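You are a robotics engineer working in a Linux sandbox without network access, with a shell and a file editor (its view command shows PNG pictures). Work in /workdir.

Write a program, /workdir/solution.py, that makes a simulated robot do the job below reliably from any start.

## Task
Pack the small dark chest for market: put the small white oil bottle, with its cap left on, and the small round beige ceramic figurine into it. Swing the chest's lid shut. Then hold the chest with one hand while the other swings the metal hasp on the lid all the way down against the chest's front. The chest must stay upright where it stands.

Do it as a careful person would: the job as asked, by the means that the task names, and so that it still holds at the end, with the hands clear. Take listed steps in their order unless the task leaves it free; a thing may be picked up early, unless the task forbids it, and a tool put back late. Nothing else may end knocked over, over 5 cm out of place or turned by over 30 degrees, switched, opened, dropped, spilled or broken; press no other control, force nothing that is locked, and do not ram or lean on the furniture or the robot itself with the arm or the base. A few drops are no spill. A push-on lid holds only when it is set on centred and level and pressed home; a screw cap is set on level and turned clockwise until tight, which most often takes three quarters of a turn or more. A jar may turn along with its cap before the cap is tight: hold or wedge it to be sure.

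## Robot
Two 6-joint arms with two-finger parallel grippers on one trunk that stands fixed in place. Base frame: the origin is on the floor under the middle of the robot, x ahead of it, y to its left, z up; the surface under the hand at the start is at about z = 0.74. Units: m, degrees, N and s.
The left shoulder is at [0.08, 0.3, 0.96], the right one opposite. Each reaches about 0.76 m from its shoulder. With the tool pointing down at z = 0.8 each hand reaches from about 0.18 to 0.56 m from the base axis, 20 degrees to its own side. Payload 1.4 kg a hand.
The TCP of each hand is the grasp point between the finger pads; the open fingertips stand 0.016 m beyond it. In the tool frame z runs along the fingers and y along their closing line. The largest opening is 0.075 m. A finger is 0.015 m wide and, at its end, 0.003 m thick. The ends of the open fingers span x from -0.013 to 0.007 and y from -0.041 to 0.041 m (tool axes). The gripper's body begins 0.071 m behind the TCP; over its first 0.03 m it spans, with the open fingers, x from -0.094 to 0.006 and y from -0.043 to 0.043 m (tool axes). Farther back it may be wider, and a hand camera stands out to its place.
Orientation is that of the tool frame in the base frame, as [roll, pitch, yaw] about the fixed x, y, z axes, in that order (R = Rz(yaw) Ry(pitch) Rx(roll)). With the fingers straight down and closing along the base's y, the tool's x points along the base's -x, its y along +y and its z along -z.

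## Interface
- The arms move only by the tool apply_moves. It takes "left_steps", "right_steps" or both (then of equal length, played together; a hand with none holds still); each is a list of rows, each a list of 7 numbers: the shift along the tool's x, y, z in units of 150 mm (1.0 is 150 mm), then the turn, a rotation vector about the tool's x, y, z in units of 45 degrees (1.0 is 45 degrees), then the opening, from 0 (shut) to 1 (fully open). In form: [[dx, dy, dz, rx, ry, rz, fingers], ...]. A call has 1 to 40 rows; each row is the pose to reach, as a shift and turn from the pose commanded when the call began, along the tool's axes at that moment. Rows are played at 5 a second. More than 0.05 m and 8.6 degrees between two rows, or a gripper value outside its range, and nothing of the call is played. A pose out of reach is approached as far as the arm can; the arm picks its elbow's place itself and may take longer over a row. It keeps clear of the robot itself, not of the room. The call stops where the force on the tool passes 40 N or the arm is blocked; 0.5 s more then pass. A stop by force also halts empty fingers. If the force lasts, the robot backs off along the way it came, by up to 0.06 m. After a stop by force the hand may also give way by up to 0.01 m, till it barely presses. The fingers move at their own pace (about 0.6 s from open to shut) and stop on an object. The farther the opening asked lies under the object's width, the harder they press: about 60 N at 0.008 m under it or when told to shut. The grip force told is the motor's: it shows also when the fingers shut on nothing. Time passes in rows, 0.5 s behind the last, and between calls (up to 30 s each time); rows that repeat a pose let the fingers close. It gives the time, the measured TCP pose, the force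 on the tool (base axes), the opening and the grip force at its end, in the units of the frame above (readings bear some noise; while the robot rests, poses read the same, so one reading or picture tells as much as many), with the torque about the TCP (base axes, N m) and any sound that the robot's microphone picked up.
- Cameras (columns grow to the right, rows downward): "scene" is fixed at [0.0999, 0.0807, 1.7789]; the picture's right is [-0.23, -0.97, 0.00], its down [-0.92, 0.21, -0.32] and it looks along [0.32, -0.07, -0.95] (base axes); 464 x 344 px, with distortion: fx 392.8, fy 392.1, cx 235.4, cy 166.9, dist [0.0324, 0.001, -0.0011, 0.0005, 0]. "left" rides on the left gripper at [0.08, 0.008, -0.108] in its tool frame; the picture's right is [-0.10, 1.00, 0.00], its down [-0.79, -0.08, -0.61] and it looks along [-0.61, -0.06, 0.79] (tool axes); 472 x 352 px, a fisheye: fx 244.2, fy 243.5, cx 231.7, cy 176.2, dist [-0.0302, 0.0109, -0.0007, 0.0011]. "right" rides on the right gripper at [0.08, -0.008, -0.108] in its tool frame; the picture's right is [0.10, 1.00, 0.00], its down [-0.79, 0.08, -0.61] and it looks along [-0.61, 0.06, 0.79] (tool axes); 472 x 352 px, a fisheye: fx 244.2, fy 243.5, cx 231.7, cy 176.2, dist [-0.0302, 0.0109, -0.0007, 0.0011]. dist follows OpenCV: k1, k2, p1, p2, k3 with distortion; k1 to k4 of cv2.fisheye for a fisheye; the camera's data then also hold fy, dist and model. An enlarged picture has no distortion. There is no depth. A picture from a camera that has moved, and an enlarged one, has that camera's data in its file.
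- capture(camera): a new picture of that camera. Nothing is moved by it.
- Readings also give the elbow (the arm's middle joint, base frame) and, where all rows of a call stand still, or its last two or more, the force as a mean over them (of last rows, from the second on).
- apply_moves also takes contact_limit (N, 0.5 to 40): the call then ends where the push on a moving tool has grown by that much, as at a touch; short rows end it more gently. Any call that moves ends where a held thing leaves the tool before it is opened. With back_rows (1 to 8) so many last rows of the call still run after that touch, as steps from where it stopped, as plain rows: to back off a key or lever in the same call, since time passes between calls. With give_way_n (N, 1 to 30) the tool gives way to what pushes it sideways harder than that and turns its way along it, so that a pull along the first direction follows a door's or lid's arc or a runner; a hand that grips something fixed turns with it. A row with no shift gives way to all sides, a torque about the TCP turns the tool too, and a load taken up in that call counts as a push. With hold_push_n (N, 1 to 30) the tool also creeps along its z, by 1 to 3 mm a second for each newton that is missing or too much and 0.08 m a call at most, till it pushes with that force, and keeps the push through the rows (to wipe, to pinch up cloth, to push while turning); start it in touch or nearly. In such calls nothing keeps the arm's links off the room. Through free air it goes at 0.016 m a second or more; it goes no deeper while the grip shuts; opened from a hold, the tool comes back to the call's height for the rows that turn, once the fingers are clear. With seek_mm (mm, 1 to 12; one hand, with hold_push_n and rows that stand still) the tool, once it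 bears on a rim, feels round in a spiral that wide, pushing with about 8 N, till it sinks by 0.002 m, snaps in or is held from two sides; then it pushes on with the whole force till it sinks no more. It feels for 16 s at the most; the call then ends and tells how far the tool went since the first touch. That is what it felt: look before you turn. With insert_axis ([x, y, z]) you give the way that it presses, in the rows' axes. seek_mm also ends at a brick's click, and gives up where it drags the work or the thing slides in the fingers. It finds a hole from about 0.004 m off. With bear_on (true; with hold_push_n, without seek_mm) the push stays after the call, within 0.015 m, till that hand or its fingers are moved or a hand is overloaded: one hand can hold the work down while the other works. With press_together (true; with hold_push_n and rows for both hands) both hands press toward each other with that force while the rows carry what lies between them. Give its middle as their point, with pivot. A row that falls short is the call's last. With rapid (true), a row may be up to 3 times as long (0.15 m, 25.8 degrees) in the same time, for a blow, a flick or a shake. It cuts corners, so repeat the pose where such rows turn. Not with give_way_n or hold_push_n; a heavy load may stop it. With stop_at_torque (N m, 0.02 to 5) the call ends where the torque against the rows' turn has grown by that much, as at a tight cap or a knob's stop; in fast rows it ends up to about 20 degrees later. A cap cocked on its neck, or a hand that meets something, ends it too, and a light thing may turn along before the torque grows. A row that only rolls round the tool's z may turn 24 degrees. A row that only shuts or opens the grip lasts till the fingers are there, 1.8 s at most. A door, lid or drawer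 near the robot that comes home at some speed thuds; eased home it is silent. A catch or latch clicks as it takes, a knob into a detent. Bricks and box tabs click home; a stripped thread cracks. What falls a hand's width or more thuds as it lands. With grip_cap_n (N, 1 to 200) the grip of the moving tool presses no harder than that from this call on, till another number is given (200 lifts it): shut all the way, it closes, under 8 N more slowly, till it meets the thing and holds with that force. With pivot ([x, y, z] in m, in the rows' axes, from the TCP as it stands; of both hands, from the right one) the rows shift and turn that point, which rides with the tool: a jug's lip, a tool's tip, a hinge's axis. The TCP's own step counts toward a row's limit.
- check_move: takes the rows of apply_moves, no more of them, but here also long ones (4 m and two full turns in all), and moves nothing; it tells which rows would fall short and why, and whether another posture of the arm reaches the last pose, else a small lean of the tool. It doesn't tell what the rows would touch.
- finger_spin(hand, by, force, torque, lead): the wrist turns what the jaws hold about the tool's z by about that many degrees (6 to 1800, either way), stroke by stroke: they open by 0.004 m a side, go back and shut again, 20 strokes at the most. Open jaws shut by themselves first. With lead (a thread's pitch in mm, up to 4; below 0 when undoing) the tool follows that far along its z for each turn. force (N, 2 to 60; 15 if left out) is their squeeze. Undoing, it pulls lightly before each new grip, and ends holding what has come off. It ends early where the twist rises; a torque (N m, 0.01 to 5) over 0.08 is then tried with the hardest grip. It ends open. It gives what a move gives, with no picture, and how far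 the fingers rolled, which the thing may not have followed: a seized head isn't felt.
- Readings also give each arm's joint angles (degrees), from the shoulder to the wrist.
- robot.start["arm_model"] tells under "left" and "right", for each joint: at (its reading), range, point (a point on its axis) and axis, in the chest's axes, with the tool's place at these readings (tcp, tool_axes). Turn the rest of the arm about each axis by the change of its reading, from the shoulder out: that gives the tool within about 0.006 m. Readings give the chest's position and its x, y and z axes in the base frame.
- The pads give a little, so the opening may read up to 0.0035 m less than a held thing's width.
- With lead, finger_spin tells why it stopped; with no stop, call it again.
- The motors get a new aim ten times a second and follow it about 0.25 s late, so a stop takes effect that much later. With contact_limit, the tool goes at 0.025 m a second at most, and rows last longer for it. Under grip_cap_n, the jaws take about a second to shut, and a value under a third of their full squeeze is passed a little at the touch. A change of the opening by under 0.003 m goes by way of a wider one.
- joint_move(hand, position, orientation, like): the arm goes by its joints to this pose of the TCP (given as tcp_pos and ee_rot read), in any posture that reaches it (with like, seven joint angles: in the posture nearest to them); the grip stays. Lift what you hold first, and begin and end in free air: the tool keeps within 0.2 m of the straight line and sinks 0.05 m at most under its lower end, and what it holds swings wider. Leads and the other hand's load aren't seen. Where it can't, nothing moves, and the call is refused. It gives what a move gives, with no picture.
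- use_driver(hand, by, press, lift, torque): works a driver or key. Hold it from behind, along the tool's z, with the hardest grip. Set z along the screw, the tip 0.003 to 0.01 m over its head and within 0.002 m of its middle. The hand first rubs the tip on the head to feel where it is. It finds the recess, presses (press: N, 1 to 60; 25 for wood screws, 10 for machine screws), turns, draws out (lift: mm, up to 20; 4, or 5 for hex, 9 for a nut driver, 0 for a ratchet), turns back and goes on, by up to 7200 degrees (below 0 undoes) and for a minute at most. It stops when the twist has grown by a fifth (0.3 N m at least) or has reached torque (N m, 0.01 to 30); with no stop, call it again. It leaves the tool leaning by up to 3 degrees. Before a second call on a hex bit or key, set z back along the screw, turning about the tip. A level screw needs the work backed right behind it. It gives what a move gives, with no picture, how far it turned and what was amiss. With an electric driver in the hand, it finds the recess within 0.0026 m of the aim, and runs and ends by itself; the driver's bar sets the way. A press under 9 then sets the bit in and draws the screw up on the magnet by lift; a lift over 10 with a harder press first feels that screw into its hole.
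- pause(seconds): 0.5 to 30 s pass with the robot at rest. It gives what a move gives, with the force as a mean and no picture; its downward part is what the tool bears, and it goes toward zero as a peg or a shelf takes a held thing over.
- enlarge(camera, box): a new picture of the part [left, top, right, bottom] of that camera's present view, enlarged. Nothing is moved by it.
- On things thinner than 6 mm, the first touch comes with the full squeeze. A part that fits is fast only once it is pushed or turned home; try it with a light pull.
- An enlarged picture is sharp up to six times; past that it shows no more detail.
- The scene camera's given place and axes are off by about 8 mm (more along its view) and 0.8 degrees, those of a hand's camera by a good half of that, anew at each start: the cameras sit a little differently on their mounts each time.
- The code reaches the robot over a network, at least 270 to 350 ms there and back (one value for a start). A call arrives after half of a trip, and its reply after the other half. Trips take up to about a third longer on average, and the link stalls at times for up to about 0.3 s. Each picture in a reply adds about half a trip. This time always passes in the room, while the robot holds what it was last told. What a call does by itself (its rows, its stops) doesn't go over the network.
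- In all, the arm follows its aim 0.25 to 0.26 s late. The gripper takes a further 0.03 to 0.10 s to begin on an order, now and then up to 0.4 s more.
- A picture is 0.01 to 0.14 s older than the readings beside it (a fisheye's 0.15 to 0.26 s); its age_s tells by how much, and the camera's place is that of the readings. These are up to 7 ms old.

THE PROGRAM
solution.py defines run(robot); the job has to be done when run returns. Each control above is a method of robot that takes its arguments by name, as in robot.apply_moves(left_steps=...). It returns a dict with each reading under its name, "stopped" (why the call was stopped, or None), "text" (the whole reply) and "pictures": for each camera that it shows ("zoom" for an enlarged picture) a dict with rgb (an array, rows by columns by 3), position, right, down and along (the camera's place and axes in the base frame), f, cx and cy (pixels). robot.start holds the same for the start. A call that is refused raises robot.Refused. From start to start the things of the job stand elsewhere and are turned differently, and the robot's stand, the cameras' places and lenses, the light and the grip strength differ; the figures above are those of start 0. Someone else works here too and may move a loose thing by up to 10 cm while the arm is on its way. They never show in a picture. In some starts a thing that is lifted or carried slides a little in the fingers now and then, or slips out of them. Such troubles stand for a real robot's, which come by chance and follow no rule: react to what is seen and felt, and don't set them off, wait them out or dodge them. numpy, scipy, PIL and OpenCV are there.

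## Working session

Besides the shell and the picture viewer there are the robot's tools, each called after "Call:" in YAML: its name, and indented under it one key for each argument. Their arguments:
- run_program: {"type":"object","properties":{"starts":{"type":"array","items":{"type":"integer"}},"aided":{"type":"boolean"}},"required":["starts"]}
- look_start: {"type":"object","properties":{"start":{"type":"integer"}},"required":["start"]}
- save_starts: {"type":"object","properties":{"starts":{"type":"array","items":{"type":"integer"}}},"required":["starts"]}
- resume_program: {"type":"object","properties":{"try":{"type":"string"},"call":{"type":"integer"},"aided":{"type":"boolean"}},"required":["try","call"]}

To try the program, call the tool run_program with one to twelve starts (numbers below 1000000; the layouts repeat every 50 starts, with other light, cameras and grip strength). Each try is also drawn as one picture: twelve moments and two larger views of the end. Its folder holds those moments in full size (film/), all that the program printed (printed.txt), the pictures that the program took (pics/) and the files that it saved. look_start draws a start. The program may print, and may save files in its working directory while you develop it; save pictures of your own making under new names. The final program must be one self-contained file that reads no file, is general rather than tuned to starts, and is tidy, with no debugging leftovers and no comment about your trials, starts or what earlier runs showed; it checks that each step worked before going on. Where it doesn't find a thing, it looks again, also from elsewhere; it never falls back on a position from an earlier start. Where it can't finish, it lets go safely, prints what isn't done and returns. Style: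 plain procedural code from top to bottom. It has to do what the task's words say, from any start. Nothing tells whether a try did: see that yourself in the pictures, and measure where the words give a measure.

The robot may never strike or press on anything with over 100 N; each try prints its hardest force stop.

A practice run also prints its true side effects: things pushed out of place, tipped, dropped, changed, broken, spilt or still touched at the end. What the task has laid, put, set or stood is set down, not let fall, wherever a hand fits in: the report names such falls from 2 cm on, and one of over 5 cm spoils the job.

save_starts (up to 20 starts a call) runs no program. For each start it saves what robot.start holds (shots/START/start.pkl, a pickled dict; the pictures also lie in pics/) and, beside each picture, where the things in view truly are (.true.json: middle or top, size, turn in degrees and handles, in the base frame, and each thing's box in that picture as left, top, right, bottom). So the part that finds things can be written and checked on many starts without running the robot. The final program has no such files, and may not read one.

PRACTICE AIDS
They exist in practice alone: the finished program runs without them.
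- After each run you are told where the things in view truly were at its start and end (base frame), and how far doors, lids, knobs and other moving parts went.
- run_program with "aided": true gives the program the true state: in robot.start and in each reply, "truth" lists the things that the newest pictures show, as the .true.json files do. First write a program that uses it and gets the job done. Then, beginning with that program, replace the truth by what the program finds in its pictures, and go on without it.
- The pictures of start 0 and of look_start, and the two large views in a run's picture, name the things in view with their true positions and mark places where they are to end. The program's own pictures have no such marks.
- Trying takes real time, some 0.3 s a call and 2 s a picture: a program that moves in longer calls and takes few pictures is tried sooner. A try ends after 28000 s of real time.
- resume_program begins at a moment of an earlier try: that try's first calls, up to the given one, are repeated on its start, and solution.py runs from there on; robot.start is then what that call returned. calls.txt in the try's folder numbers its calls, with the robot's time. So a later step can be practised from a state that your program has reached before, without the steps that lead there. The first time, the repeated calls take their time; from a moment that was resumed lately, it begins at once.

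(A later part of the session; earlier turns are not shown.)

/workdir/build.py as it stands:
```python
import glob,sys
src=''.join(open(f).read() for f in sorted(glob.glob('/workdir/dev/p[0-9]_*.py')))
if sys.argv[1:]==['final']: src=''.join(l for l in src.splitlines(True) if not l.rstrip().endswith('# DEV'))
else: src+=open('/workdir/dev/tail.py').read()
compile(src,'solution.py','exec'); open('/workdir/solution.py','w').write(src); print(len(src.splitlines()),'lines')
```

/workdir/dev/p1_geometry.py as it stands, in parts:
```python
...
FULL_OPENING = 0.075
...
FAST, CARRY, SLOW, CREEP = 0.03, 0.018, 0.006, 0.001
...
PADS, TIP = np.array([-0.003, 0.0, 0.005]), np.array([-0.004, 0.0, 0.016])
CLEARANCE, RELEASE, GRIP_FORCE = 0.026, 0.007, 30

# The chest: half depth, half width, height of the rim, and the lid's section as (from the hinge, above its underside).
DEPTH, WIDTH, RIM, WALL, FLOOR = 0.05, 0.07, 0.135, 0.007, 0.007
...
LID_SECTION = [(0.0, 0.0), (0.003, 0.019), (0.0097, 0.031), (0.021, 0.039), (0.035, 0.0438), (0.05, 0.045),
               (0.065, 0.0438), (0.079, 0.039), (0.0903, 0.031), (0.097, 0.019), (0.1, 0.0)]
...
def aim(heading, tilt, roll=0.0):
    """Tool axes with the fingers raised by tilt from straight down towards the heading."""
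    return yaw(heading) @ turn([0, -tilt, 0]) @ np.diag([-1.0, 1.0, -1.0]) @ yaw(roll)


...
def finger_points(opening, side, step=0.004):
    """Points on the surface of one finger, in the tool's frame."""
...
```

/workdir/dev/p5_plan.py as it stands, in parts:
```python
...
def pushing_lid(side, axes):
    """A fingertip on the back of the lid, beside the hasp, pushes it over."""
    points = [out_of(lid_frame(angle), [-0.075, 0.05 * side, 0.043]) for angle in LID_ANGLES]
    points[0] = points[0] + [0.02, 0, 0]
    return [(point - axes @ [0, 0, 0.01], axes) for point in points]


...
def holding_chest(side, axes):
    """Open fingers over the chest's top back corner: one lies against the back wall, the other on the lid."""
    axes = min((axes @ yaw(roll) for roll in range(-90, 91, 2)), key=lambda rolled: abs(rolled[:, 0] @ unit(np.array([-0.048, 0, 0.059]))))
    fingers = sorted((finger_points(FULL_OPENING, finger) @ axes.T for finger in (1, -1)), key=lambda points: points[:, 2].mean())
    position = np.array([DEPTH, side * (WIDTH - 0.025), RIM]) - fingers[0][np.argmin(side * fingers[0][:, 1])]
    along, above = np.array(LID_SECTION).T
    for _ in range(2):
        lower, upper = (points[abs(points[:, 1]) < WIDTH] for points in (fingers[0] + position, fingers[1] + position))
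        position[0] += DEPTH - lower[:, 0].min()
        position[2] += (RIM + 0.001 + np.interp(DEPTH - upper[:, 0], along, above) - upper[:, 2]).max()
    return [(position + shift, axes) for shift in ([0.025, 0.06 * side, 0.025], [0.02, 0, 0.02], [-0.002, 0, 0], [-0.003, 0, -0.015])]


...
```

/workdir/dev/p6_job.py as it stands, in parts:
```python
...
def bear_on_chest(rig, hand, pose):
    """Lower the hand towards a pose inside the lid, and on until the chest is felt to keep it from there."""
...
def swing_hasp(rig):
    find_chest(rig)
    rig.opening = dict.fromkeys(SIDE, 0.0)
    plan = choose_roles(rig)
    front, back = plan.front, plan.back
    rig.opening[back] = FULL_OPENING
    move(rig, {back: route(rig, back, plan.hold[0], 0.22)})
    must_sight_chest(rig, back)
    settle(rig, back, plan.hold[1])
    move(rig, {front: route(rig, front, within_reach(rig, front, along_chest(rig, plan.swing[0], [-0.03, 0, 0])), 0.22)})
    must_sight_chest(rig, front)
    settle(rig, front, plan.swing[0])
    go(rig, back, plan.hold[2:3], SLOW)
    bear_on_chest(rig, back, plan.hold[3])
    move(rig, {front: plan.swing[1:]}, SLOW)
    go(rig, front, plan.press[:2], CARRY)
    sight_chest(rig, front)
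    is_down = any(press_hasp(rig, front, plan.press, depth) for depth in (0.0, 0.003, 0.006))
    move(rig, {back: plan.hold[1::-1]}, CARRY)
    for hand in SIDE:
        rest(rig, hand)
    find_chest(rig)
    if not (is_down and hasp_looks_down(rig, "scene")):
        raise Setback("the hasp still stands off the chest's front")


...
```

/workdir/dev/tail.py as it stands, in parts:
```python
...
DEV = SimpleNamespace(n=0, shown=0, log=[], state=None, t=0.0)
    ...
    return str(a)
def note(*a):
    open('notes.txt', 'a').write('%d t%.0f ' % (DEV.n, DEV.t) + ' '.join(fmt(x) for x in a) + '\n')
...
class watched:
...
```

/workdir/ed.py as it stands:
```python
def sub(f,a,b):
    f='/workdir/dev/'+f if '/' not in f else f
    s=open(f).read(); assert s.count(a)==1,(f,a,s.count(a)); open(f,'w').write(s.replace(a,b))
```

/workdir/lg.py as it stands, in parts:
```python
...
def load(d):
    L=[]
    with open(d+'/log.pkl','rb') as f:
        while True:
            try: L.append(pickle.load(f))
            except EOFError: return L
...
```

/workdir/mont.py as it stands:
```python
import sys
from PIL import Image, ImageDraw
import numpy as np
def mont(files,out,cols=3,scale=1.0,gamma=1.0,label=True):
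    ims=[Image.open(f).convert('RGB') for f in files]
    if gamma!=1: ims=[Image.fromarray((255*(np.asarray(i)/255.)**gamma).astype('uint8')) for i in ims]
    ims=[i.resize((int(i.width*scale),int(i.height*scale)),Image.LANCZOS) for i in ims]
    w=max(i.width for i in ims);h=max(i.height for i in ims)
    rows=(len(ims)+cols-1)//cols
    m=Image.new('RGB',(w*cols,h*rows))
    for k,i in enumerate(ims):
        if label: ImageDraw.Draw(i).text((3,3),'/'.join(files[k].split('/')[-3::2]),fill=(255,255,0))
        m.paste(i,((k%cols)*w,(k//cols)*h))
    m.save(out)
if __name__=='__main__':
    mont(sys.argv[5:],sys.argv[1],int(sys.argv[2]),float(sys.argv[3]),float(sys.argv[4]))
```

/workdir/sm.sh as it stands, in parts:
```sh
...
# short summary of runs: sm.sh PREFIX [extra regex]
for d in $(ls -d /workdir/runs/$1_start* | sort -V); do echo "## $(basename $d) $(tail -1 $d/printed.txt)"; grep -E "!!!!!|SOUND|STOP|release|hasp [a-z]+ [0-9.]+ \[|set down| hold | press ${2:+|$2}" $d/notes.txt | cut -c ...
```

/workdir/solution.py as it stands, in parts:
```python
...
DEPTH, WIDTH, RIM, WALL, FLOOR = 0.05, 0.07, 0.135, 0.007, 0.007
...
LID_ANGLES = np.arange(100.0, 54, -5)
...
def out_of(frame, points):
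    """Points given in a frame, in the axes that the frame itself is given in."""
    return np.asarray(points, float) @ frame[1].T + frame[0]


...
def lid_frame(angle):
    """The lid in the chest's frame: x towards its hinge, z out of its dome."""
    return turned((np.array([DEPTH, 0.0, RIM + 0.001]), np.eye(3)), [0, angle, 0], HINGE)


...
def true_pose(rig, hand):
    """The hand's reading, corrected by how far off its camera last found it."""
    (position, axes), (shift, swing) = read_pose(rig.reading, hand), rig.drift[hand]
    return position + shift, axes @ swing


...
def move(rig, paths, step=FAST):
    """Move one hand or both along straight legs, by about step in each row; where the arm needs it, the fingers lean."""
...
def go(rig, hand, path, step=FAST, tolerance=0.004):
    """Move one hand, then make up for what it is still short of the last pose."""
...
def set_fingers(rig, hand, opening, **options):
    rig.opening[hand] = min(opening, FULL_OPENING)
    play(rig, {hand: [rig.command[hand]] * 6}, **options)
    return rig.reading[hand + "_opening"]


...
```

Call:
run_program:
  starts: [35,33,37,18,19,20,21,22]
  aided: true

```text
start 35: the program ran to its end; ended at 295 s after 139 calls; force stops 0; side effects: none; picture: runs/023_start35/film.png
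truly, at the start (base frame, m): cream hen figurine middle [0.499, 0.175, 0.777], turned 107.0 degrees; small dark chest middle [0.578, 0.0, 0.807], turned -90.0 degrees; small oil bottle middle [0.544, -0.17, 0.781], turned -90.0 degrees; chest lid middle [0.662, 0.0, 0.922], turned to 100.0 degrees (shut 0.0, open 100.0); chest hasp middle [0.684, 0.0, 1.0], turned to 120.0 degrees (shut 0.0, open 120.0); lid middle [0.544, -0.17, 0.818], turned -90.0 degrees; wire bow middle [0.698, 0.3, 0.75], turned -90.0 degrees; marker pen middle [0.742, -0.27, 0.749], turned -82.0 degrees
truly, at the end (base frame, m): small dark chest middle [0.577, -0.005, 0.807], turned -91.0 degrees; chest lid middle [0.583, -0.005, 0.896], turned to -0.0 degrees (shut 0.0, open 100.0); chest hasp middle [0.528, -0.004, 0.854], turned to -0.0 degrees (shut 0.0, open 120.0); front end fondant slice middle [0.46, 0.735, 0.784], turned -90.0 degrees; kitchen scale middle [0.49, -0.735, 0.749], turned -90.0 degrees; second fondant slice middle [0.5, 0.735, 0.784], turned -90.0 degrees; third fondant slice middle [0.54, 0.735, 0.784], turned -90.0 degrees
truly, parts that move: chest lid turns from 0 (shut) to 100 (open) degrees: 100 at the start, -0 to 100 on the way, -0 at the end; chest hasp turns from 0 (shut) to 120 (open) degrees: 120 at the start, -0 to 120 on the way, -0 at the end; opened carton front flap turns from 0 (shut) to 150 (open) degrees: -0 at the start, -0 to -0 on the way, -0 at the end; opened carton left flap turns from 0 (shut) to 150 (open) degrees: -0 at the start, -0 to -0 on the way, -0 at the end; taped carton front flap turns from 0 (shut) to 150 (open) degrees: -0 at the start, -0 to -0 on the way, -0 at the end; taped carton right flap turns from 0 (shut)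 to 150 (open) degrees: -0 at the start, -0 to -0 on the way, -0 at the end
Done.

start 33: the program ran to its end; ended at 295 s after 139 calls; force stops 0; side effects: none; picture: runs/023_start33/film.png
truly, at the start (base frame, m): cream hen figurine middle [0.523, 0.273, 0.777], turned -142.0 degrees; small dark chest middle [0.607, 0.05, 0.807], turned -90.0 degrees; small oil bottle middle [0.573, -0.12, 0.781], turned -90.0 degrees; chest lid middle [0.691, 0.05, 0.922], turned to 100.0 degrees (shut 0.0, open 100.0); chest hasp middle [0.713, 0.05, 1.0], turned to 120.0 degrees (shut 0.0, open 120.0); lid middle [0.573, -0.12, 0.818], turned -90.0 degrees; wire bow middle [0.698, 0.35, 0.75], turned -90.0 degrees; marker pen middle [0.771, -0.22, 0.749], turned -82.0 degrees; kitchen scale middle [0.49, -0.685, 0.749], turned -90.0 degrees
truly, at the end (base frame, m): small dark chest middle [0.608, 0.047, 0.807], turned -93.0 degrees; chest lid middle [0.613, 0.046, 0.896], turned to -0.0 degrees (shut 0.0, open 100.0); chest hasp middle [0.558, 0.049, 0.854], turned to -0.0 degrees (shut 0.0, open 120.0); kitchen scale middle [0.49, -0.685, 0.749], turned -90.0 degrees
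truly, parts that move: chest lid turns from 0 (shut) to 100 (open) degrees: 100 at the start, -0 to 100 on the way, -0 at the end; chest hasp turns from 0 (shut) to 120 (open) degrees: 120 at the start, -0 to 120 on the way, -0 at the end; kitchen scale tare button slides from 0 (shut) to 2 (open) mm: -0 at the start, -0 to -0 on the way, -0 at the end; opened carton front flap turns from 0 (shut) to 150 (open) degrees: -0 at the start, -0 to -0 on the way, -0 at the end; opened carton left flap turns from 0 (shut) to 150 (open) degrees: -0 at the start, -0 to -0 on the way, -0 at the end; taped carton front flap turns from 0 (shut) to 150 (open) degrees: -0 at the start, -0 to -0 on the way, -0 at the end; taped carton right flap turns from 0 (shut) to 150 (open) degrees: -0 at the start, -0 to -0 on the way, -0 at the end; taped carton left flap turns from 0 (shut) to 150 (open) degrees: -0 at the start, -0 to -0 on the way, -0 at the end
Done.

start 37: the program ran to its end; ended at 291 s after 137 calls; force stops 0; side effects: none; picture: runs/023_start37/film.png
truly, at the start (base frame, m): cream hen figurine middle [0.513, 0.267, 0.777], turned -7.0 degrees; small dark chest middle [0.572, 0.0, 0.807], turned -90.0 degrees; small oil bottle middle [0.538, -0.17, 0.781], turned -90.0 degrees; chest lid middle [0.656, 0.0, 0.922], turned to 100.0 degrees (shut 0.0, open 100.0); chest hasp middle [0.678, 0.0, 1.0], turned to 120.0 degrees (shut 0.0, open 120.0); lid middle [0.538, -0.17, 0.818], turned -90.0 degrees; wire bow middle [0.648, 0.3, 0.75], turned -90.0 degrees; marker pen middle [0.736, -0.27, 0.749], turned -82.0 degrees; front end fondant slice middle [0.41, 0.735, 0.784], turned -90.0 degrees; second fondant slice middle [0.45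, 0.735, 0.784], turned -90.0 degrees
truly, at the end (base frame, m): small dark chest middle [0.572, -0.001, 0.807], turned -90.0 degrees; chest lid middle [0.578, 0.0, 0.896], turned to -0.0 degrees (shut 0.0, open 100.0); chest hasp middle [0.522, -0.001, 0.854], turned to -0.0 degrees (shut 0.0, open 120.0); kitchen scale middle [0.44, -0.735, 0.749], turned -90.0 degrees; green plastic board middle [0.49, 0.735, 0.746], turned -90.0 degrees
truly, parts that move: chest lid turns from 0 (shut) to 100 (open) degrees: 100 at the start, -0 to 100 on the way, -0 at the end; chest hasp turns from 0 (shut) to 120 (open) degrees: 120 at the start, -0 to 120 on the way, -0 at the end; opened carton front flap turns from 0 (shut) to 150 (open) degrees: -0 at the start, -0 to -0 on the way, -0 at the end; opened carton left flap turns from 0 (shut) to 150 (open) degrees: -0 at the start, -0 to -0 on the way, -0 at the end; opened carton right flap turns from 0 (shut) to 150 (open) degrees: -0 at the start, -0 to -0 on the way, -0 at the end; opened carton torn flap turns from 0 (shut) to 150 (open) degrees: -0 at the start, -0 to -0 on the way, -0 at the end; opened carton back flap turns from 0 (shut) to 150 (open) degrees: -0 at the start, -0 to -0 on the way, -0 at the end
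Done.

start 18: the program ran to its end; ended at 289 s after 136 calls; force stops 0; side effects: none; picture: runs/023_start18/film.png
truly, at the start (base frame, m): cream hen figurine middle [0.422, 0.236, 0.777], turned 99.0 degrees; small dark chest middle [0.536, 0.025, 0.807], turned -97.0 degrees; small oil bottle middle [0.523, -0.17, 0.781], turned -90.0 degrees; chest lid middle [0.62, 0.014, 0.922], turned to 100.0 degrees (shut 0.0, open 100.0); chest hasp middle [0.641, 0.011, 1.0], turned to 120.0 degrees (shut 0.0, open 120.0); lid middle [0.523, -0.17, 0.818], turned -90.0 degrees; wire bow middle [0.698, 0.3, 0.75], turned -90.0 degrees; marker pen middle [0.721, -0.27, 0.749], turned -82.0 degrees
truly, at the end (base frame, m): small dark chest middle [0.535, 0.022, 0.807], turned -96.0 degrees; chest lid middle [0.541, 0.022, 0.896], turned to -0.0 degrees (shut 0.0, open 100.0); chest hasp middle [0.486, 0.028, 0.854], turned to -0.0 degrees (shut 0.0, open 120.0); front end fondant slice middle [0.46, 0.735, 0.784], turned -90.0 degrees; second fondant slice middle [0.5, 0.735, 0.784], turned -90.0 degrees; third fondant slice middle [0.54, 0.735, 0.784], turned -90.0 degrees; kitchen scale tare button middle [0.414, -0.79, 0.759], slid to -0.0 (shut 0.0, open 0.002); green plastic board middle [0.54, 0.735, 0.746], turned -90.0 degrees; kitchen scale middle [0.49, -0.735, 0.749], turned -90.0 degrees; rear end fondant slice middle [0.58, 0.735, 0.784], turned -90.0 degrees
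truly, parts that move: chest lid turns from 0 (shut) to 100 (open) degrees: 100 at the start, -0 to 100 on the way, -0 at the end; chest hasp turns from 0 (shut) to 120 (open) degrees: 120 at the start, -0 to 120 on the way, -0 at the end; kitchen scale tare button slides from 0 (shut) to 2 (open) mm: -0 at the start, -0 to -0 on the way, -0 at the end; opened carton front flap turns from 0 (shut) to 150 (open) degrees: -0 at the start, -0 to -0 on the way, -0 at the end; opened carton left flap turns from 0 (shut) to 150 (open) degrees: -0 at the start, -0 to -0 on the way, -0 at the end; opened carton right flap turns from 0 (shut) to 150 (open) degrees: -0 at the start, -0 to -0 on the way, -0 at the end
Done.

start 19: the program ran to its end; ended at 290 s after 132 calls; force stops 0; side effects: none; picture: runs/023_start19/film.png
truly, at the start (base frame, m): cream hen figurine middle [0.352, 0.066, 0.777], turned -56.0 degrees; small dark chest middle [0.443, -0.069, 0.807], turned -86.0 degrees; small oil bottle middle [0.432, -0.22, 0.781], turned -90.0 degrees; chest lid middle [0.527, -0.063, 0.922], turned to 100.0 degrees (shut 0.0, open 100.0); chest hasp middle [0.549, -0.062, 1.0], turned to 120.0 degrees (shut 0.0, open 120.0); lid middle [0.432, -0.22, 0.818], turned -90.0 degrees; wire bow middle [0.648, 0.3, 0.75], turned -90.0 degrees; marker pen middle [0.63, -0.32, 0.749], turned -82.0 degrees; front end fondant slice middle [0.41, 0.735, 0.784], turned -90.0 degrees; second fondant slice middle [0.45, 0.735, 0.784], turned -90.0 degrees
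truly, at the end (base frame, m): small dark chest middle [0.442, -0.07, 0.807], turned -86.0 degrees; chest lid middle [0.448, -0.069, 0.896], turned to -0.0 degrees (shut 0.0, open 100.0); chest hasp middle [0.393, -0.073, 0.854], turned to -0.0 degrees (shut 0.0, open 120.0); front end fondant slice middle [0.41, 0.735, 0.784], turned -90.0 degrees; second fondant slice middle [0.45, 0.735, 0.784], turned -90.0 degrees; kitchen scale middle [0.44, -0.735, 0.749], turned -90.0 degrees; third fondant slice middle [0.49, 0.735, 0.784], turned -90.0 degrees; green plastic board middle [0.49, 0.735, 0.746], turned -90.0 degrees; rear end fondant slice middle [0.53, 0.735, 0.784], turned -90.0 degrees
truly, parts that move: chest lid turns from 0 (shut) to 100 (open) degrees: 100 at the start, -0 to 100 on the way, -0 at the end; chest hasp turns from 0 (shut) to 120 (open) degrees: 120 at the start, -0 to 120 on the way, -0 at the end; kitchen scale tare button slides from 0 (shut) to 2 (open) mm: -0 at the start, -0 to -0 on the way, -0 at the end; taped carton front flap turns from 0 (shut) to 150 (open) degrees: -0 at the start, -0 to -0 on the way, -0 at the end; opened carton left flap turns from 0 (shut) to 150 (open) degrees: -0 at the start, -0 to -0 on the way, -0 at the end; opened carton front flap turns from 0 (shut) to 150 (open) degrees: -0 at the start, -0 to -0 on the way, -0 at the end
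Done.

start 20: the program ran to its end; ended at 313 s after 142 calls; force stops 0; side effects: none; picture: runs/023_start20/film.png
truly, at the start (base frame, m): cream hen figurine middle [0.411, 0.357, 0.777], turned -27.0 degrees; small dark chest middle [0.519, 0.158, 0.807], turned -90.0 degrees; small oil bottle middle [0.482, -0.054, 0.781], turned -90.0 degrees; chest lid middle [0.603, 0.159, 0.922], turned to 100.0 degrees (shut 0.0, open 100.0); chest hasp middle [0.625, 0.159, 1.0], turned to 120.0 degrees (shut 0.0, open 120.0); lid middle [0.482, -0.054, 0.818], turned -90.0 degrees; wire bow middle [0.698, 0.35, 0.75], turned -90.0 degrees; marker pen middle [0.68, -0.154, 0.749], turned -82.0 degrees; kitchen scale middle [0.49, -0.685, 0.749], turned -90.0 degrees
truly, at the end (base frame, m): small dark chest middle [0.52, 0.159, 0.807], turned -90.0 degrees; chest lid middle [0.525, 0.159, 0.896], turned to -0.0 degrees (shut 0.0, open 100.0); chest hasp middle [0.47, 0.159, 0.854], turned to -0.0 degrees (shut 0.0, open 120.0); kitchen scale middle [0.49, -0.685, 0.749], turned -90.0 degrees; front end fondant slice middle [0.46, 0.785, 0.784], turned -90.0 degrees; second fondant slice middle [0.5, 0.785, 0.784], turned -90.0 degrees
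truly, parts that move: chest lid turns from 0 (shut) to 100 (open) degrees: 100 at the start, -0 to 100 on the way, -0 at the end; chest hasp turns from 0 (shut) to 120 (open) degrees: 120 at the start, -0 to 120 on the way, -0 at the end; kitchen scale tare button slides from 0 (shut) to 2 (open) mm: -0 at the start, -0 to -0 on the way, -0 at the end; taped carton front flap turns from 0 (shut) to 150 (open) degrees: -0 at the start, -0 to -0 on the way, -0 at the end; taped carton right flap turns from 0 (shut) to 150 (open) degrees: -0 at the start, -0 to -0 on the way, -0 at the end
Done.

start 21: the program ran to its end; ended at 298 s after 135 calls; force stops 0; side effects: none; picture: runs/023_start21/film.png
truly, at the start (base frame, m): cream hen figurine middle [0.397, 0.186, 0.777], turned 73.0 degrees; small dark chest middle [0.435, -0.003, 0.807], turned -96.0 degrees; small oil bottle middle [0.395, -0.22, 0.781], turned -90.0 degrees; chest lid middle [0.519, -0.012, 0.922], turned to 100.0 degrees (shut 0.0, open 100.0); chest hasp middle [0.54, -0.014, 1.0], turned to 120.0 degrees (shut 0.0, open 120.0); lid middle [0.395, -0.22, 0.818], turned -90.0 degrees; marker pen middle [0.593, -0.32, 0.749], turned -82.0 degrees; wire bow middle [0.648, 0.25, 0.75], turned -90.0 degrees; front end fondant slice middle [0.41, 0.685, 0.784], turned -90.0 degrees; second fondant slice middle [0.45, 0.685, 0.784], turned -90.0 degrees; third fondant slice middle [0.49, 0.685, 0.784], turned -90.0 degrees; rear end fondant slice middle [0.53, 0.685, 0.784], turned -90.0 degrees; green plastic board middle [0.49, 0.685, 0.746], turned -90.0 degrees
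truly, at the end (base frame, m): small dark chest middle [0.433, -0.003, 0.807], turned -97.0 degrees; chest lid middle [0.439, -0.004, 0.896], turned to -0.0 degrees (shut 0.0, open 100.0); chest hasp middle [0.384, 0.003, 0.854], turned to -0.0 degrees (shut 0.0, open 120.0); third fondant slice middle [0.49, 0.685, 0.784], turned -90.0 degrees; green plastic board middle [0.49, 0.685, 0.746], turned -90.0 degrees; rear end fondant slice middle [0.53, 0.685, 0.784], turned -90.0 degrees; kitchen scale middle [0.44, -0.785, 0.749], turned -90.0 degrees
truly, parts that move: chest lid turns from 0 (shut) to 100 (open) degrees: 100 at the start, -0 to 100 on the way, -0 at the end; chest hasp turns from 0 (shut) to 120 (open) degrees: 120 at the start, -0 to 120 on the way, -0 at the end; opened carton front flap turns from 0 (shut) to 150 (open) degrees: -0 at the start, -0 to -0 on the way, -0 at the end; opened carton left flap turns from 0 (shut) to 150 (open) degrees: -0 at the start, -0 to -0 on the way, -0 at the end
Done.

start 22: the program ran to its end; ended at 305 s after 137 calls; force stops 0; side effects: none; picture: runs/023_start22/film.png
truly, at the start (base frame, m): cream hen figurine middle [0.362, 0.038, 0.777], turned -52.0 degrees; small dark chest middle [0.466, -0.083, 0.807], turned -90.0 degrees; small oil bottle middle [0.432, -0.253, 0.781], turned -90.0 degrees; chest lid middle [0.55, -0.083, 0.922], turned to 100.0 degrees (shut 0.0, open 100.0); chest hasp middle [0.572, -0.083, 1.0], turned to 120.0 degrees (shut 0.0, open 120.0); lid middle [0.432, -0.253, 0.818], turned -90.0 degrees; wire bow middle [0.648, 0.25, 0.75], turned -90.0 degrees; marker pen middle [0.63, -0.353, 0.749], turned -82.0 degrees; front end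 fondant slice middle [0.41, 0.685, 0.784], turned -90.0 degrees; second fondant slice middle [0.45, 0.685, 0.784], turned -90.0 degrees; third fondant slice middle [0.49, 0.685, 0.784], turned -90.0 degrees; rear end fondant slice middle [0.53, 0.685, 0.784], turned -90.0 degrees; green plastic board middle [0.49, 0.685, 0.746], turned -90.0 degrees
truly, at the end (base frame, m): small dark chest middle [0.467, -0.084, 0.807], turned -89.0 degrees; chest lid middle [0.473, -0.084, 0.896], turned to -0.0 degrees (shut 0.0, open 100.0); chest hasp middle [0.417, -0.085, 0.854], turned to -0.0 degrees (shut 0.0, open 120.0); front end fondant slice middle [0.41, 0.685, 0.784], turned -90.0 degrees; second fondant slice middle [0.45, 0.685, 0.784], turned -90.0 degrees; third fondant slice middle [0.49, 0.685, 0.784], turned -90.0 degrees; green plastic board middle [0.49, 0.685, 0.746], turned -90.0 degrees; rear end fondant slice middle [0.53, 0.685, 0.784], turned -90.0 degrees; kitchen scale middle [0.44, -0.785, 0.749], turned -90.0 degrees
truly, parts that move: chest lid turns from 0 (shut) to 100 (open) degrees: 100 at the start, -0 to 100 on the way, -0 at the end; chest hasp turns from 0 (shut) to 120 (open) degrees: 120 at the start, -0 to 120 on the way, -0 at the end; opened carton front flap turns from 0 (shut) to 150 (open) degrees: -0 at the start, -0 to -0 on the way, -0 at the end; opened carton left flap turns from 0 (shut) to 150 (open) degrees: -0 at the start, -0 to -0 on the way, -0 at the end
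Done.
```

```bash
cd /workdir; python3 sm.py 023
```

```text
023_start18 Done. moved4 rel [19 -31.5 26.4] -16 42.3 z19/t3 rel [7.4 16 19.5] -4.34 37.3 z11/t4 thud@106 hold [3.5 0.6 16.5] h1.5 h0
023_start19 Done. moved2 rel [20 -31 17.5] -15.3 43.2 z8/t1 rel [3.4 16 18.4] 4.55 35.7 z9/t5 hold [4.4 -0.4 14.6] h0 h1.5
023_start20 Done. moved2 rel [13.4 -36.8 8.9] -75.4 43.1 z1/t7 rel [4.6 12 20.7] 15 32.6 z12/t3 hold [3.7 0.2 14.5] h1.5 h0
023_start21 Done. moved3 rel [0 -38 18.4] 85.8 24.4 z9/t5 rel [8.6 12 22.6] -5.87 33.6 z12/t4 hold [3.2 -0.2 12.1] h0 h3
023_start22 Done. moved2 rel [-0 -34 10.1] 89.5 25.1 z2/t5 rel [7.4 16 17.3] 0.287 35.7 z6/t4 thud@108 hold [4.4 0.4 16.0] h0 h1.5
023_start33 Done. moved5 rel [16 -31 27.3] -21.3 52.5 z18/t3 rel [6.2 16 27.5] 0.897 44.1 z20/t10 hold [3.0 0.0 15.7] h0 h1.5
023_start35 Done. moved6 rel [19 -31.5 30.8] -9.7 51.7 z21/t2 rel [2.2 12 21.3] 1.3 37.8 z10/t12 thud@108 hold [1.4 0.0 13.3] h0 h0
023_start37 Done. moved1 rel [16 -31 28.1] -9.86 48.1 z21/t1 rel [2.2 16 33.7] 0.32 44.3 z25/t11 thud@108 hold [4.0 0.1 16.4] h0 h1.5
```

```bash
cd /workdir && for s in 023_start33 023_start35 023_start18 022_start17; do echo "$s: $(grep -E 'TRUTH chest|=====|letgo|hold \[|press \[' runs/$s/notes.txt | sed -E 's/ t[0-9]+ +/ /; s/TRUTH chest //; s/ 740.0//; s/ tilt 0 .*//; s/===== //; s/\] \[.*/]/' | tr '\n' ';' | cut -c1-620)"; done
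```

```text
023_start33: 0 [613.0 50.0] yaw 0.0;0 finding the things;7 packing the bottle;38 letgo bottle;44 packing the figurine;89 letgo figurine;95 shutting the lid;101 [612.0 48.9] yaw -1.0;102 [613.0 47.8] yaw -2.0;103 [613.0 46.8] yaw -2.0;104 [614.0 46.8] yaw -2.0;107 [614.0 45.7] yaw -3.0;110 [614.0 46.7] yaw -3.0;114 swinging the hasp down;126 hold [3.0 0.0 15.7];131 press [-5.6 -0.3 -1.0];
023_start35: 0 [584.0 0.0] yaw 0.0;0 finding the things;7 packing the bottle;43 letgo bottle;44 [583.0 -1.9] yaw 1.0;49 packing the figurine;86 letgo figurine;92 shutting the lid;98 [582.0 -4.0] yaw 0.0;100 [583.0 -5.1] yaw -1.0;112 swinging the hasp down;125 hold [1.4 0.0 13.3];131 press [-5.6 1.9 0.0];
023_start18: 0 [542.0 24.3] yaw -7.0;0 finding the things;7 packing the bottle;46 letgo bottle;47 [541.0 22.4] yaw -6.0;52 packing the figurine;87 letgo figurine;93 shutting the lid;106 [541.0 21.4] yaw -6.0;110 swinging the hasp down;122 hold [3.5 0.6 16.5];128 press [-6.4 0.4 -0.6];
022_start17: 0 [515.9 25.2] yaw -8.0;0 finding the things;7 packing the bottle;38 letgo bottle;39 [515.0 23.3] yaw -7.0;44 packing the figurine;89 letgo figurine;95 shutting the lid;108 [515.0 22.3] yaw -7.0;112 swinging the hasp down;124 hold [4.0 0.5 16.5];129 press [-4.9 0.2 -1.8];
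```

View /workdir/runs/023_start33/film.png

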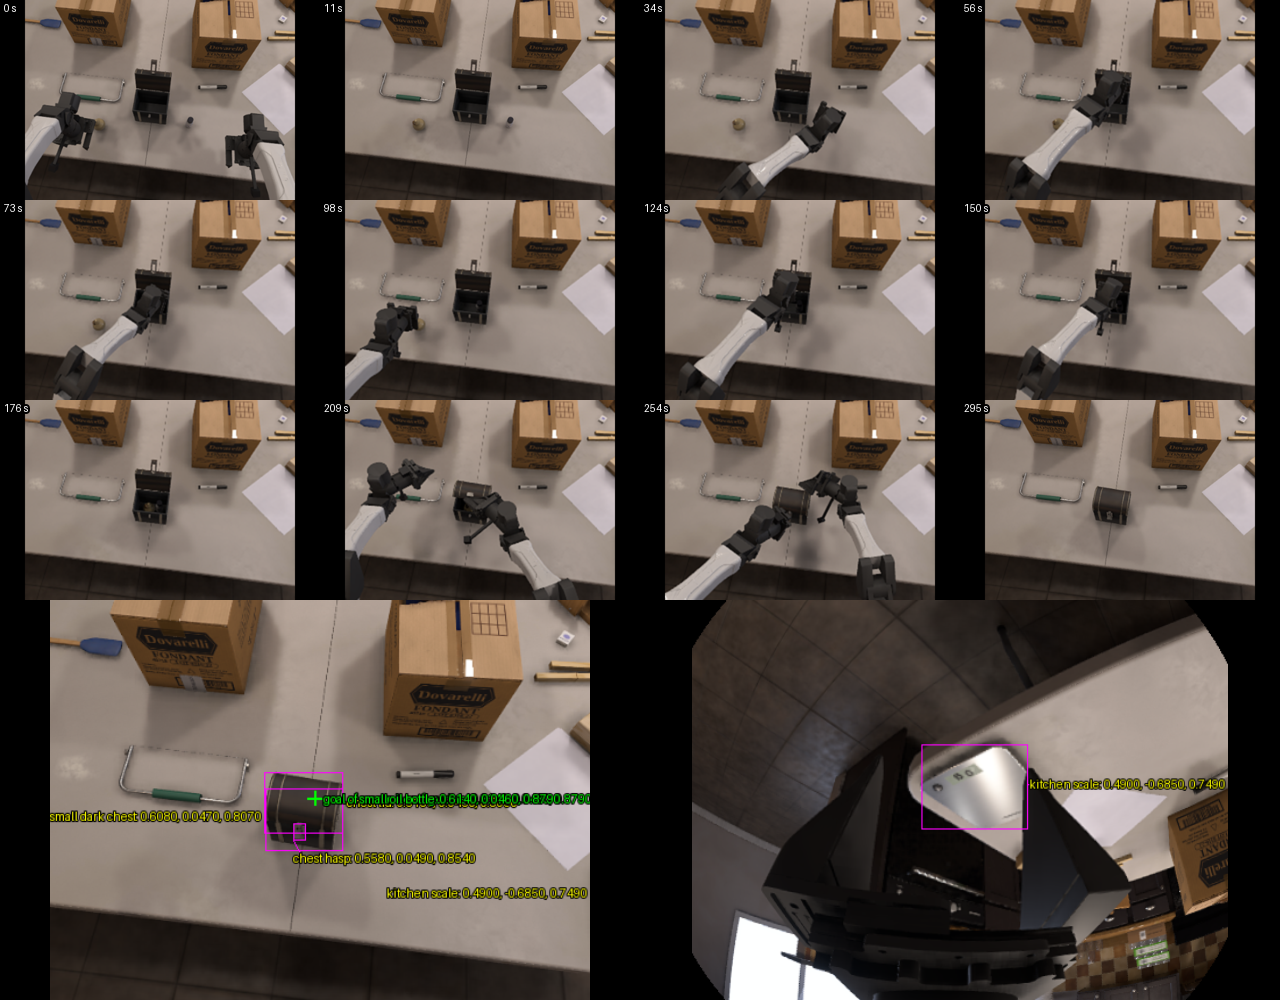

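```bash
cd /workdir && python3 - <<'E'
from ed import sub
sub('p5_plan.py','''    """A fingertip on the back of the lid, beside the hasp, pushes it over."""
    points = [out_of(lid_frame(angle), [-0.075, 0.05 * side, 0.043]) for angle in LID_ANGLES]
    points[0] = points[0] + [0.02, 0, 0]
    return [(point - axes @ [0, 0, 0.01], axes) for point in points]''','''    """Shut fingers reach behind the lid's side edge and push it over."""
    points = [out_of(lid_frame(angle), [-0.075, WIDTH * side, 0.036]) for angle in LID_ANGLES]
    points[0] = points[0] + [0.028, 0, 0]
    return [(point - axes @ [0, 0, -0.012], axes) for point in points]''')
E
for s in 19 35 21; do echo "$s: $(sed -n '/swinging the hasp/,$p' runs/023_start$s/notes.txt | grep -E 'hold \[|press \[|hasp [0-9-]' | cut -c1-70 | tr '\n' ';')"; done; echo 'def run(robot):
    pass' > solution.py
```

```text
19: 119 t256       TRUTH hasp 119.9;119 t256 hold [4.4 -0.4 14.6] [0.3 1.2 4.1];120 t261       TRUTH hasp 13.9;121 t264       TRUTH hasp 12.8;124 t269       TRUTH hasp -0.0;124 t269 press [-4.9 0.1 -2.2];126 t271       TRUTH hasp 0.0;127 t271       TRUTH hasp -0.0;
35: 125 t260       TRUTH hasp 119.9;125 t260 hold [1.4 0.0 13.3] [-5.6 2.4 4.3];126 t266       TRUTH hasp 7.2;127 t268       TRUTH hasp 1.8;129 t270       TRUTH hasp 1.7;131 t274       TRUTH hasp -0.0;131 t274 press [-5.6 1.9 0.0];
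21: 121 t265       TRUTH bottle [-3.6 -36.0 48.0] tilt 0 hasp 119.9;121 t265 hold [3.2 -0.2 12.1] [-1.7 -2.3 5.2];122 t270       TRUTH chest [439.0 -3.7 740.0] yaw -7.0 tilt 0 bottle [;123 t272       TRUTH hasp 11.4;124 t273       TRUTH hasp 11.3;127 t278       TRUTH fig [9.2 16.0 44.0] tilt 0 hasp -0.0;127 t278 press [-5.3 1.4 -1.4];
```

Call:
resume_program:
  try: "runs/023_start19"
  call: 120

```text
start 19: the program ran to its end; ended at 258 s after 0 calls; force stops 0; side effects: chest lid is still touched; chest hasp is still touched; picture: runs/024_start19/film.png
truly, at the start (base frame, m): cream hen figurine middle [0.352, 0.066, 0.777], turned -56.0 degrees; small dark chest middle [0.443, -0.069, 0.807], turned -86.0 degrees; small oil bottle middle [0.432, -0.22, 0.781], turned -90.0 degrees; chest lid middle [0.527, -0.063, 0.922], turned to 100.0 degrees (shut 0.0, open 100.0); chest hasp middle [0.549, -0.062, 1.0], turned to 120.0 degrees (shut 0.0, open 120.0); lid middle [0.432, -0.22, 0.818], turned -90.0 degrees; wire bow middle [0.648, 0.3, 0.75], turned -90.0 degrees; marker pen middle [0.63, -0.32, 0.749], turned -82.0 degrees; front end fondant slice middle [0.41, 0.735, 0.784], turned -90.0 degrees; second fondant slice middle [0.45, 0.735, 0.784], turned -90.0 degrees
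truly, at the end (base frame, m): cream hen figurine middle [0.452, -0.052, 0.784], turned 3.0 degrees; small dark chest middle [0.443, -0.069, 0.807], turned -86.0 degrees; small oil bottle middle [0.47, -0.099, 0.788], turned -118.0 degrees; chest lid middle [0.449, -0.069, 0.896], turned to -0.0 degrees (shut 0.0, open 100.0); chest hasp middle [0.385, -0.073, 0.855], turned to 15.1 degrees (shut 0.0, open 120.0); marker pen middle [0.63, -0.32, 0.749], turned -82.0 degrees; wire bow middle [0.648, 0.3, 0.75], turned -90.0 degrees
truly, parts that move: chest lid turns from 0 (shut) to 100 (open) degrees: 100 at the start, -0 to 100 on the way, -0 at the end; chest hasp turns from 0 (shut) to 120 (open) degrees: 120 at the start, 15.1 to 120 on the way, 15.1 at the end; taped carton front flap turns from 0 (shut) to 150 (open) degrees: -0 at the start, -0 to -0 on the way, -0 at the end; opened carton left flap turns from 0 (shut) to 150 (open) degrees: -0 at the start, -0 to -0 on the way, -0 at the end; opened carton front flap turns from 0 (shut) to 150 (open) degrees: -0 at the start, -0 to -0 on the way, -0 at the end
```

Call:
resume_program:
  try: "runs/023_start35"
  call: 125

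```text
start 35: the program ran to its end; ended at 255 s after 0 calls; force stops 0; side effects: chest lid is still touched; picture: runs/025_start35/film.png
truly, at the start (base frame, m): cream hen figurine middle [0.499, 0.175, 0.777], turned 107.0 degrees; small dark chest middle [0.578, 0.0, 0.807], turned -90.0 degrees; small oil bottle middle [0.544, -0.17, 0.781], turned -90.0 degrees; chest lid middle [0.662, 0.0, 0.922], turned to 100.0 degrees (shut 0.0, open 100.0); chest hasp middle [0.684, 0.0, 1.0], turned to 120.0 degrees (shut 0.0, open 120.0); lid middle [0.544, -0.17, 0.818], turned -90.0 degrees; wire bow middle [0.698, 0.3, 0.75], turned -90.0 degrees; marker pen middle [0.742, -0.27, 0.749], turned -82.0 degrees
truly, at the end (base frame, m): cream hen figurine middle [0.581, 0.009, 0.784], turned 125.0 degrees; small dark chest middle [0.577, -0.005, 0.807], turned -91.0 degrees; small oil bottle middle [0.601, -0.038, 0.788], turned -116.0 degrees; chest lid middle [0.583, -0.005, 0.896], turned to -0.0 degrees (shut 0.0, open 100.0); chest hasp middle [0.502, -0.004, 0.903], turned to 119.9 degrees (shut 0.0, open 120.0); lid middle [0.601, -0.038, 0.825], turned -116.0 degrees; wire bow middle [0.698, 0.3, 0.75], turned -90.0 degrees; marker pen middle [0.742, -0.27, 0.749], turned -82.0 degrees; opened carton left flap middle [0.968, -0.219, 0.989], turned to -0.0 degrees (shut 0.0, open 150.0)
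truly, parts that move: chest lid turns from 0 (shut) to 100 (open) degrees: 100 at the start, -0 to 100 on the way, -0 at the end; chest hasp turns from 0 (shut) to 120 (open) degrees: 120 at the start, 119.9 to 120 on the way, 119.9 at the end; opened carton front flap turns from 0 (shut) to 150 (open) degrees: -0 at the start, -0 to -0 on the way, -0 at the end; opened carton left flap turns from 0 (shut) to 150 (open) degrees: -0 at the start, -0 to -0 on the way, -0 at the end; taped carton front flap turns from 0 (shut) to 150 (open) degrees: -0 at the start, -0 to -0 on the way, -0 at the end; taped carton right flap turns from 0 (shut) to 150 (open) degrees: -0 at the start, -0 to -0 on the way, -0 at the end
```

```bash
cd /workdir && python3 - <<'E'
from ed import sub
sub('p5_plan.py','np.array([-0.048, 0, 0.059])','np.array([-0.038, 0, 0.065])')
sub('p6_job.py','''    bear_on_chest(rig, back, plan.hold[3])
''','''    bear_on_chest(rig, back, plan.hold[3])
    set_fingers(rig, back, HOLD_OPENING, grip_cap_n=HOLD_FORCE)
    note('squeeze', rig.reading[back + "_opening"], rig.reading[back + "_finger_force"], (true_pose(rig, back)[0] - plan.hold[3][0]) * 1000, np.array(rig.reading[back + "_wrist_force"]))  # DEV
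    halt('held')  # DEV
''')
sub('p6_job.py','''    go(rig, front, plan.press[:2], CARRY)
''','''    halt('swung')  # DEV
    go(rig, front, plan.press[:2], CARRY)
''')
sub('p6_job.py','''    move(rig, {back: plan.hold[1::-1]}, CARRY)
''','''    halt('pressed')  # DEV
    set_fingers(rig, back, FULL_OPENING)
    move(rig, {back: plan.hold[1::-1]}, CARRY)
''')
sub('p1_geometry.py','''CLEARANCE, RELEASE, GRIP_FORCE = 0.026, 0.007, 30
''','''CLEARANCE, RELEASE, GRIP_FORCE = 0.026, 0.007, 30
HOLD_OPENING, HOLD_FORCE = 0.06, 10
''')
sub('tail.py','''def note(*a):''','''HALT = None
class Halt(Exception): pass
def halt(name):
    if name == HALT: raise Halt
def note(*a):''')
E
cat > mkresume.py <<'E'
"python3 mkresume.py RUN CALL HALT 'code' : solution.py that goes on from the logged state after that call"
from lg import *
import base64,zlib,os
d,n,hl,code=sys.argv[1],int(sys.argv[2]),sys.argv[3],sys.argv[4]
L=load(d); st=[x for x in L if x[0]==n+1][0][4]; rd=[x[3] for x in L if x[0]<=n and 'left_tcp_pos' in x[3]][-1]
st=dict(st,reading={k:v for k,v in rd.items() if k not in('pictures','truth')},seen={},load=None)
start={k:v for k,v in L[0][3].items() if k!='truth'}; start['pictures']={c:dict(p,rgb=p['rgb']*0) for c,p in start['pictures'].items()}
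os.system('python3 build.py')
open('solution.py','a').write('''
import base64, zlib
HALT = %r
def run(robot):
    robot = watched(robot)
    st, robot.start = pickle.loads(zlib.decompress(base64.b64decode(%r)))
    rig = robot.rig = SimpleNamespace(robot=robot, **st)
    try: %s
    except Halt: print('halted')
'''%(hl,base64.b64encode(zlib.compress(pickle.dumps((st,start)))),code))
E
grep -n "swinging the hasp" runs/023_start{19,35,21}/notes.txt; python3 mkresume.py runs/023_start19 107 swung 'swing_hasp(rig)'
```

```text
runs/023_start19/notes.txt:134:108 t233 ===== swinging the hasp down
runs/023_start35/notes.txt:138:112 t234 ===== swinging the hasp down
runs/023_start21/notes.txt:133:107 t238 ===== swinging the hasp down
1305 lines
```

```bash
cd /workdir && python3 mkresume.py runs/023_start19 108 swung 'swing_hasp(rig)'
```

```text
1305 lines
```

Call:
resume_program:
  try: "runs/023_start19"
  call: 108
  aided: true

```text
start 19: the program ran to its end; ended at 263 s after 13 calls; force stops 0; side effects: chest is still touched; chest lid is still touched; chest hasp is still touched; picture: runs/026_start19/film.png
truly, at the start (base frame, m): cream hen figurine middle [0.352, 0.066, 0.777], turned -56.0 degrees; small dark chest middle [0.443, -0.069, 0.807], turned -86.0 degrees; small oil bottle middle [0.432, -0.22, 0.781], turned -90.0 degrees; chest lid middle [0.527, -0.063, 0.922], turned to 100.0 degrees (shut 0.0, open 100.0); chest hasp middle [0.549, -0.062, 1.0], turned to 120.0 degrees (shut 0.0, open 120.0); lid middle [0.432, -0.22, 0.818], turned -90.0 degrees; wire bow middle [0.648, 0.3, 0.75], turned -90.0 degrees; marker pen middle [0.63, -0.32, 0.749], turned -82.0 degrees; front end fondant slice middle [0.41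, 0.735, 0.784], turned -90.0 degrees; second fondant slice middle [0.45, 0.735, 0.784], turned -90.0 degrees
truly, at the end (base frame, m): small dark chest middle [0.442, -0.07, 0.807], turned -86.0 degrees; chest lid middle [0.448, -0.07, 0.896], turned to -0.0 degrees (shut 0.0, open 100.0); chest hasp middle [0.386, -0.075, 0.855], turned to 11.7 degrees (shut 0.0, open 120.0); marker pen middle [0.63, -0.32, 0.749], turned -82.0 degrees; wire bow middle [0.648, 0.3, 0.75], turned -90.0 degrees
truly, parts that move: chest lid turns from 0 (shut) to 100 (open) degrees: 100 at the start, -0 to 100 on the way, -0 at the end; chest hasp turns from 0 (shut) to 120 (open) degrees: 120 at the start, 11.7 to 120 on the way, 11.7 at the end; taped carton front flap turns from 0 (shut) to 150 (open) degrees: -0 at the start, -0 to -0 on the way, -0 at the end; opened carton left flap turns from 0 (shut) to 150 (open) degrees: -0 at the start, -0 to -0 on the way, -0 at the end; opened carton front flap turns from 0 (shut) to 150 (open) degrees: -0 at the start, -0 to -0 on the way, -0 at the end
halted
```

```bash
cd /workdir && d=$(ls -d runs/* | tail -1); grep -E "TRUTH|hold|squeeze|STOP" $d/notes.txt | cut -c1-150; ls $d $d/pics | tail -22 | tr '\n' ' '
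```

```text
0 t230       TRUTH chest [449.0 -68.6 740.0] yaw 4.0 tilt 0 bottle [18.8 -31.8 48.0] tilt 0 fig [4.2 16.3 44.0] tilt 0 lid -0.0 hasp 120.0
1 t230 roles right {'push': 0.0, 'hold': 0.001, 'lower': 0.032, 'swing': 0.003, 'press': 0.016}
11 t253 hold [4.5 -0.4 14.0] [-0.6 2.1 4.4]
12 t256       TRUTH chest [448.0 -69.6 740.0] yaw 4.0 tilt 0 bottle [18.9 -30.8 48.0] tilt 0 fig [4.2 17.3 44.0] tilt 0 hasp 119.9
12 t256 squeeze 0.0617 2.3 [6.2 -1.9 18.1] [0.2 1.4 4.0]
13 t263       TRUTH bottle [18.8 -31.8 48.0] tilt 0 fig [4.2 16.3 44.0] tilt 0 hasp 11.7
notes.txt pics printed.txt solution.py v003.jpg v005.jpg v007.jpg v009.jpg  runs/026_start19/pics: 133_zoom.json 133_zoom.png 134_zoom.json 134_zoom.png 137_left.json 137_left.png 139_left.json 139_left.png 141_right.json 141_right.png 143_right.json 143_right.png 
```

```bash
cd /workdir && ls runs/026_start19/film | tr '\n' ' '; ls runs/026_start19/pics | tail -8 | tr '\n' ' '; cat > t30.py <<'E'
"where the holding fingers touch, by the model"
from v1 import *
for side in (1,):
  for h,t in((70,80),(50,80),(80,90),(60,70)):
    P=holding_chest(side,aim(-side*h,t))[2]
    for f in (1,-1):
        pts=out_of(P,finger_points(.075,f)); pts=pts[abs(pts[:,1])<WIDTH]
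        if pts[:,2].mean()<RIM+.015: print(h,t,'wall',(pts[pts[:,0].argmin()]*1000).round(),end=' ')
        else:
            a,b=np.array(LID_SECTION).T; g=pts[:,2]-RIM-np.interp(DEPTH-pts[:,0],a,b); print('lid',(pts[g.argmin()]*1000).round(),end=' ')
    print(P[1][:,1].round(2))
E
python3 t30.py; python3 mont.py /tmp/m.png 2 1.5 0.7 $(ls runs/026_start19/pics/*_left.png | tail -1) $(ls runs/026_start19/pics/*_right.png | tail -1)
```

```text
00_0s.png 01_13s.png 02_46s.png 03_62s.png 04_80s.png 05_106s.png 06_131s.png 07_147s.png 08_176s.png 09_197s.png 10_238s.png 11_263s.png 137_left.json 137_left.png 139_left.json 139_left.png 141_right.json 141_right.png 143_right.json 143_right.png 70 80 wall [ 48.  67. 116.] lid [ 25.  22. 176.] [ 0.42  0.31 -0.85]
50 80 wall [ 48.  69. 109.] lid [ 15.  57. 179.] [ 0.24  0.4  -0.89]
80 90 wall [ 48.  69. 115.] lid [ 10.  66. 180.] [ 0.49  0.09 -0.87]
60 70 wall [ 48.  68. 117.] lid [ 38.   6. 167.] [ 0.31  0.52 -0.8 ]
```

View /workdir/runs/026_start19/film.png

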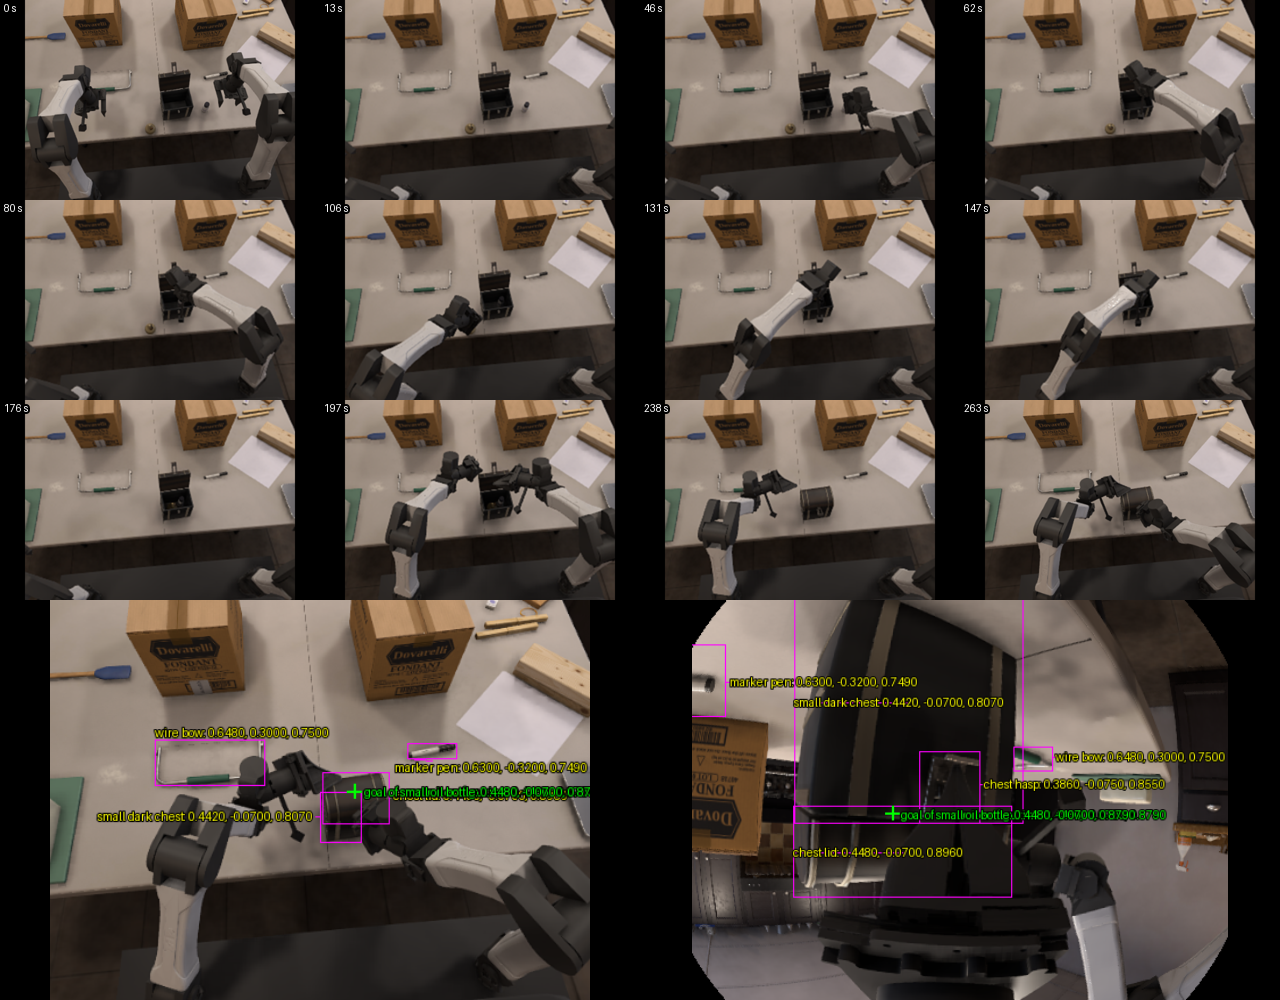

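```bash
cd /workdir && python3 mkresume.py runs/023_start35 112 pressed 'swing_hasp(rig)'
```

```text
1305 lines
```

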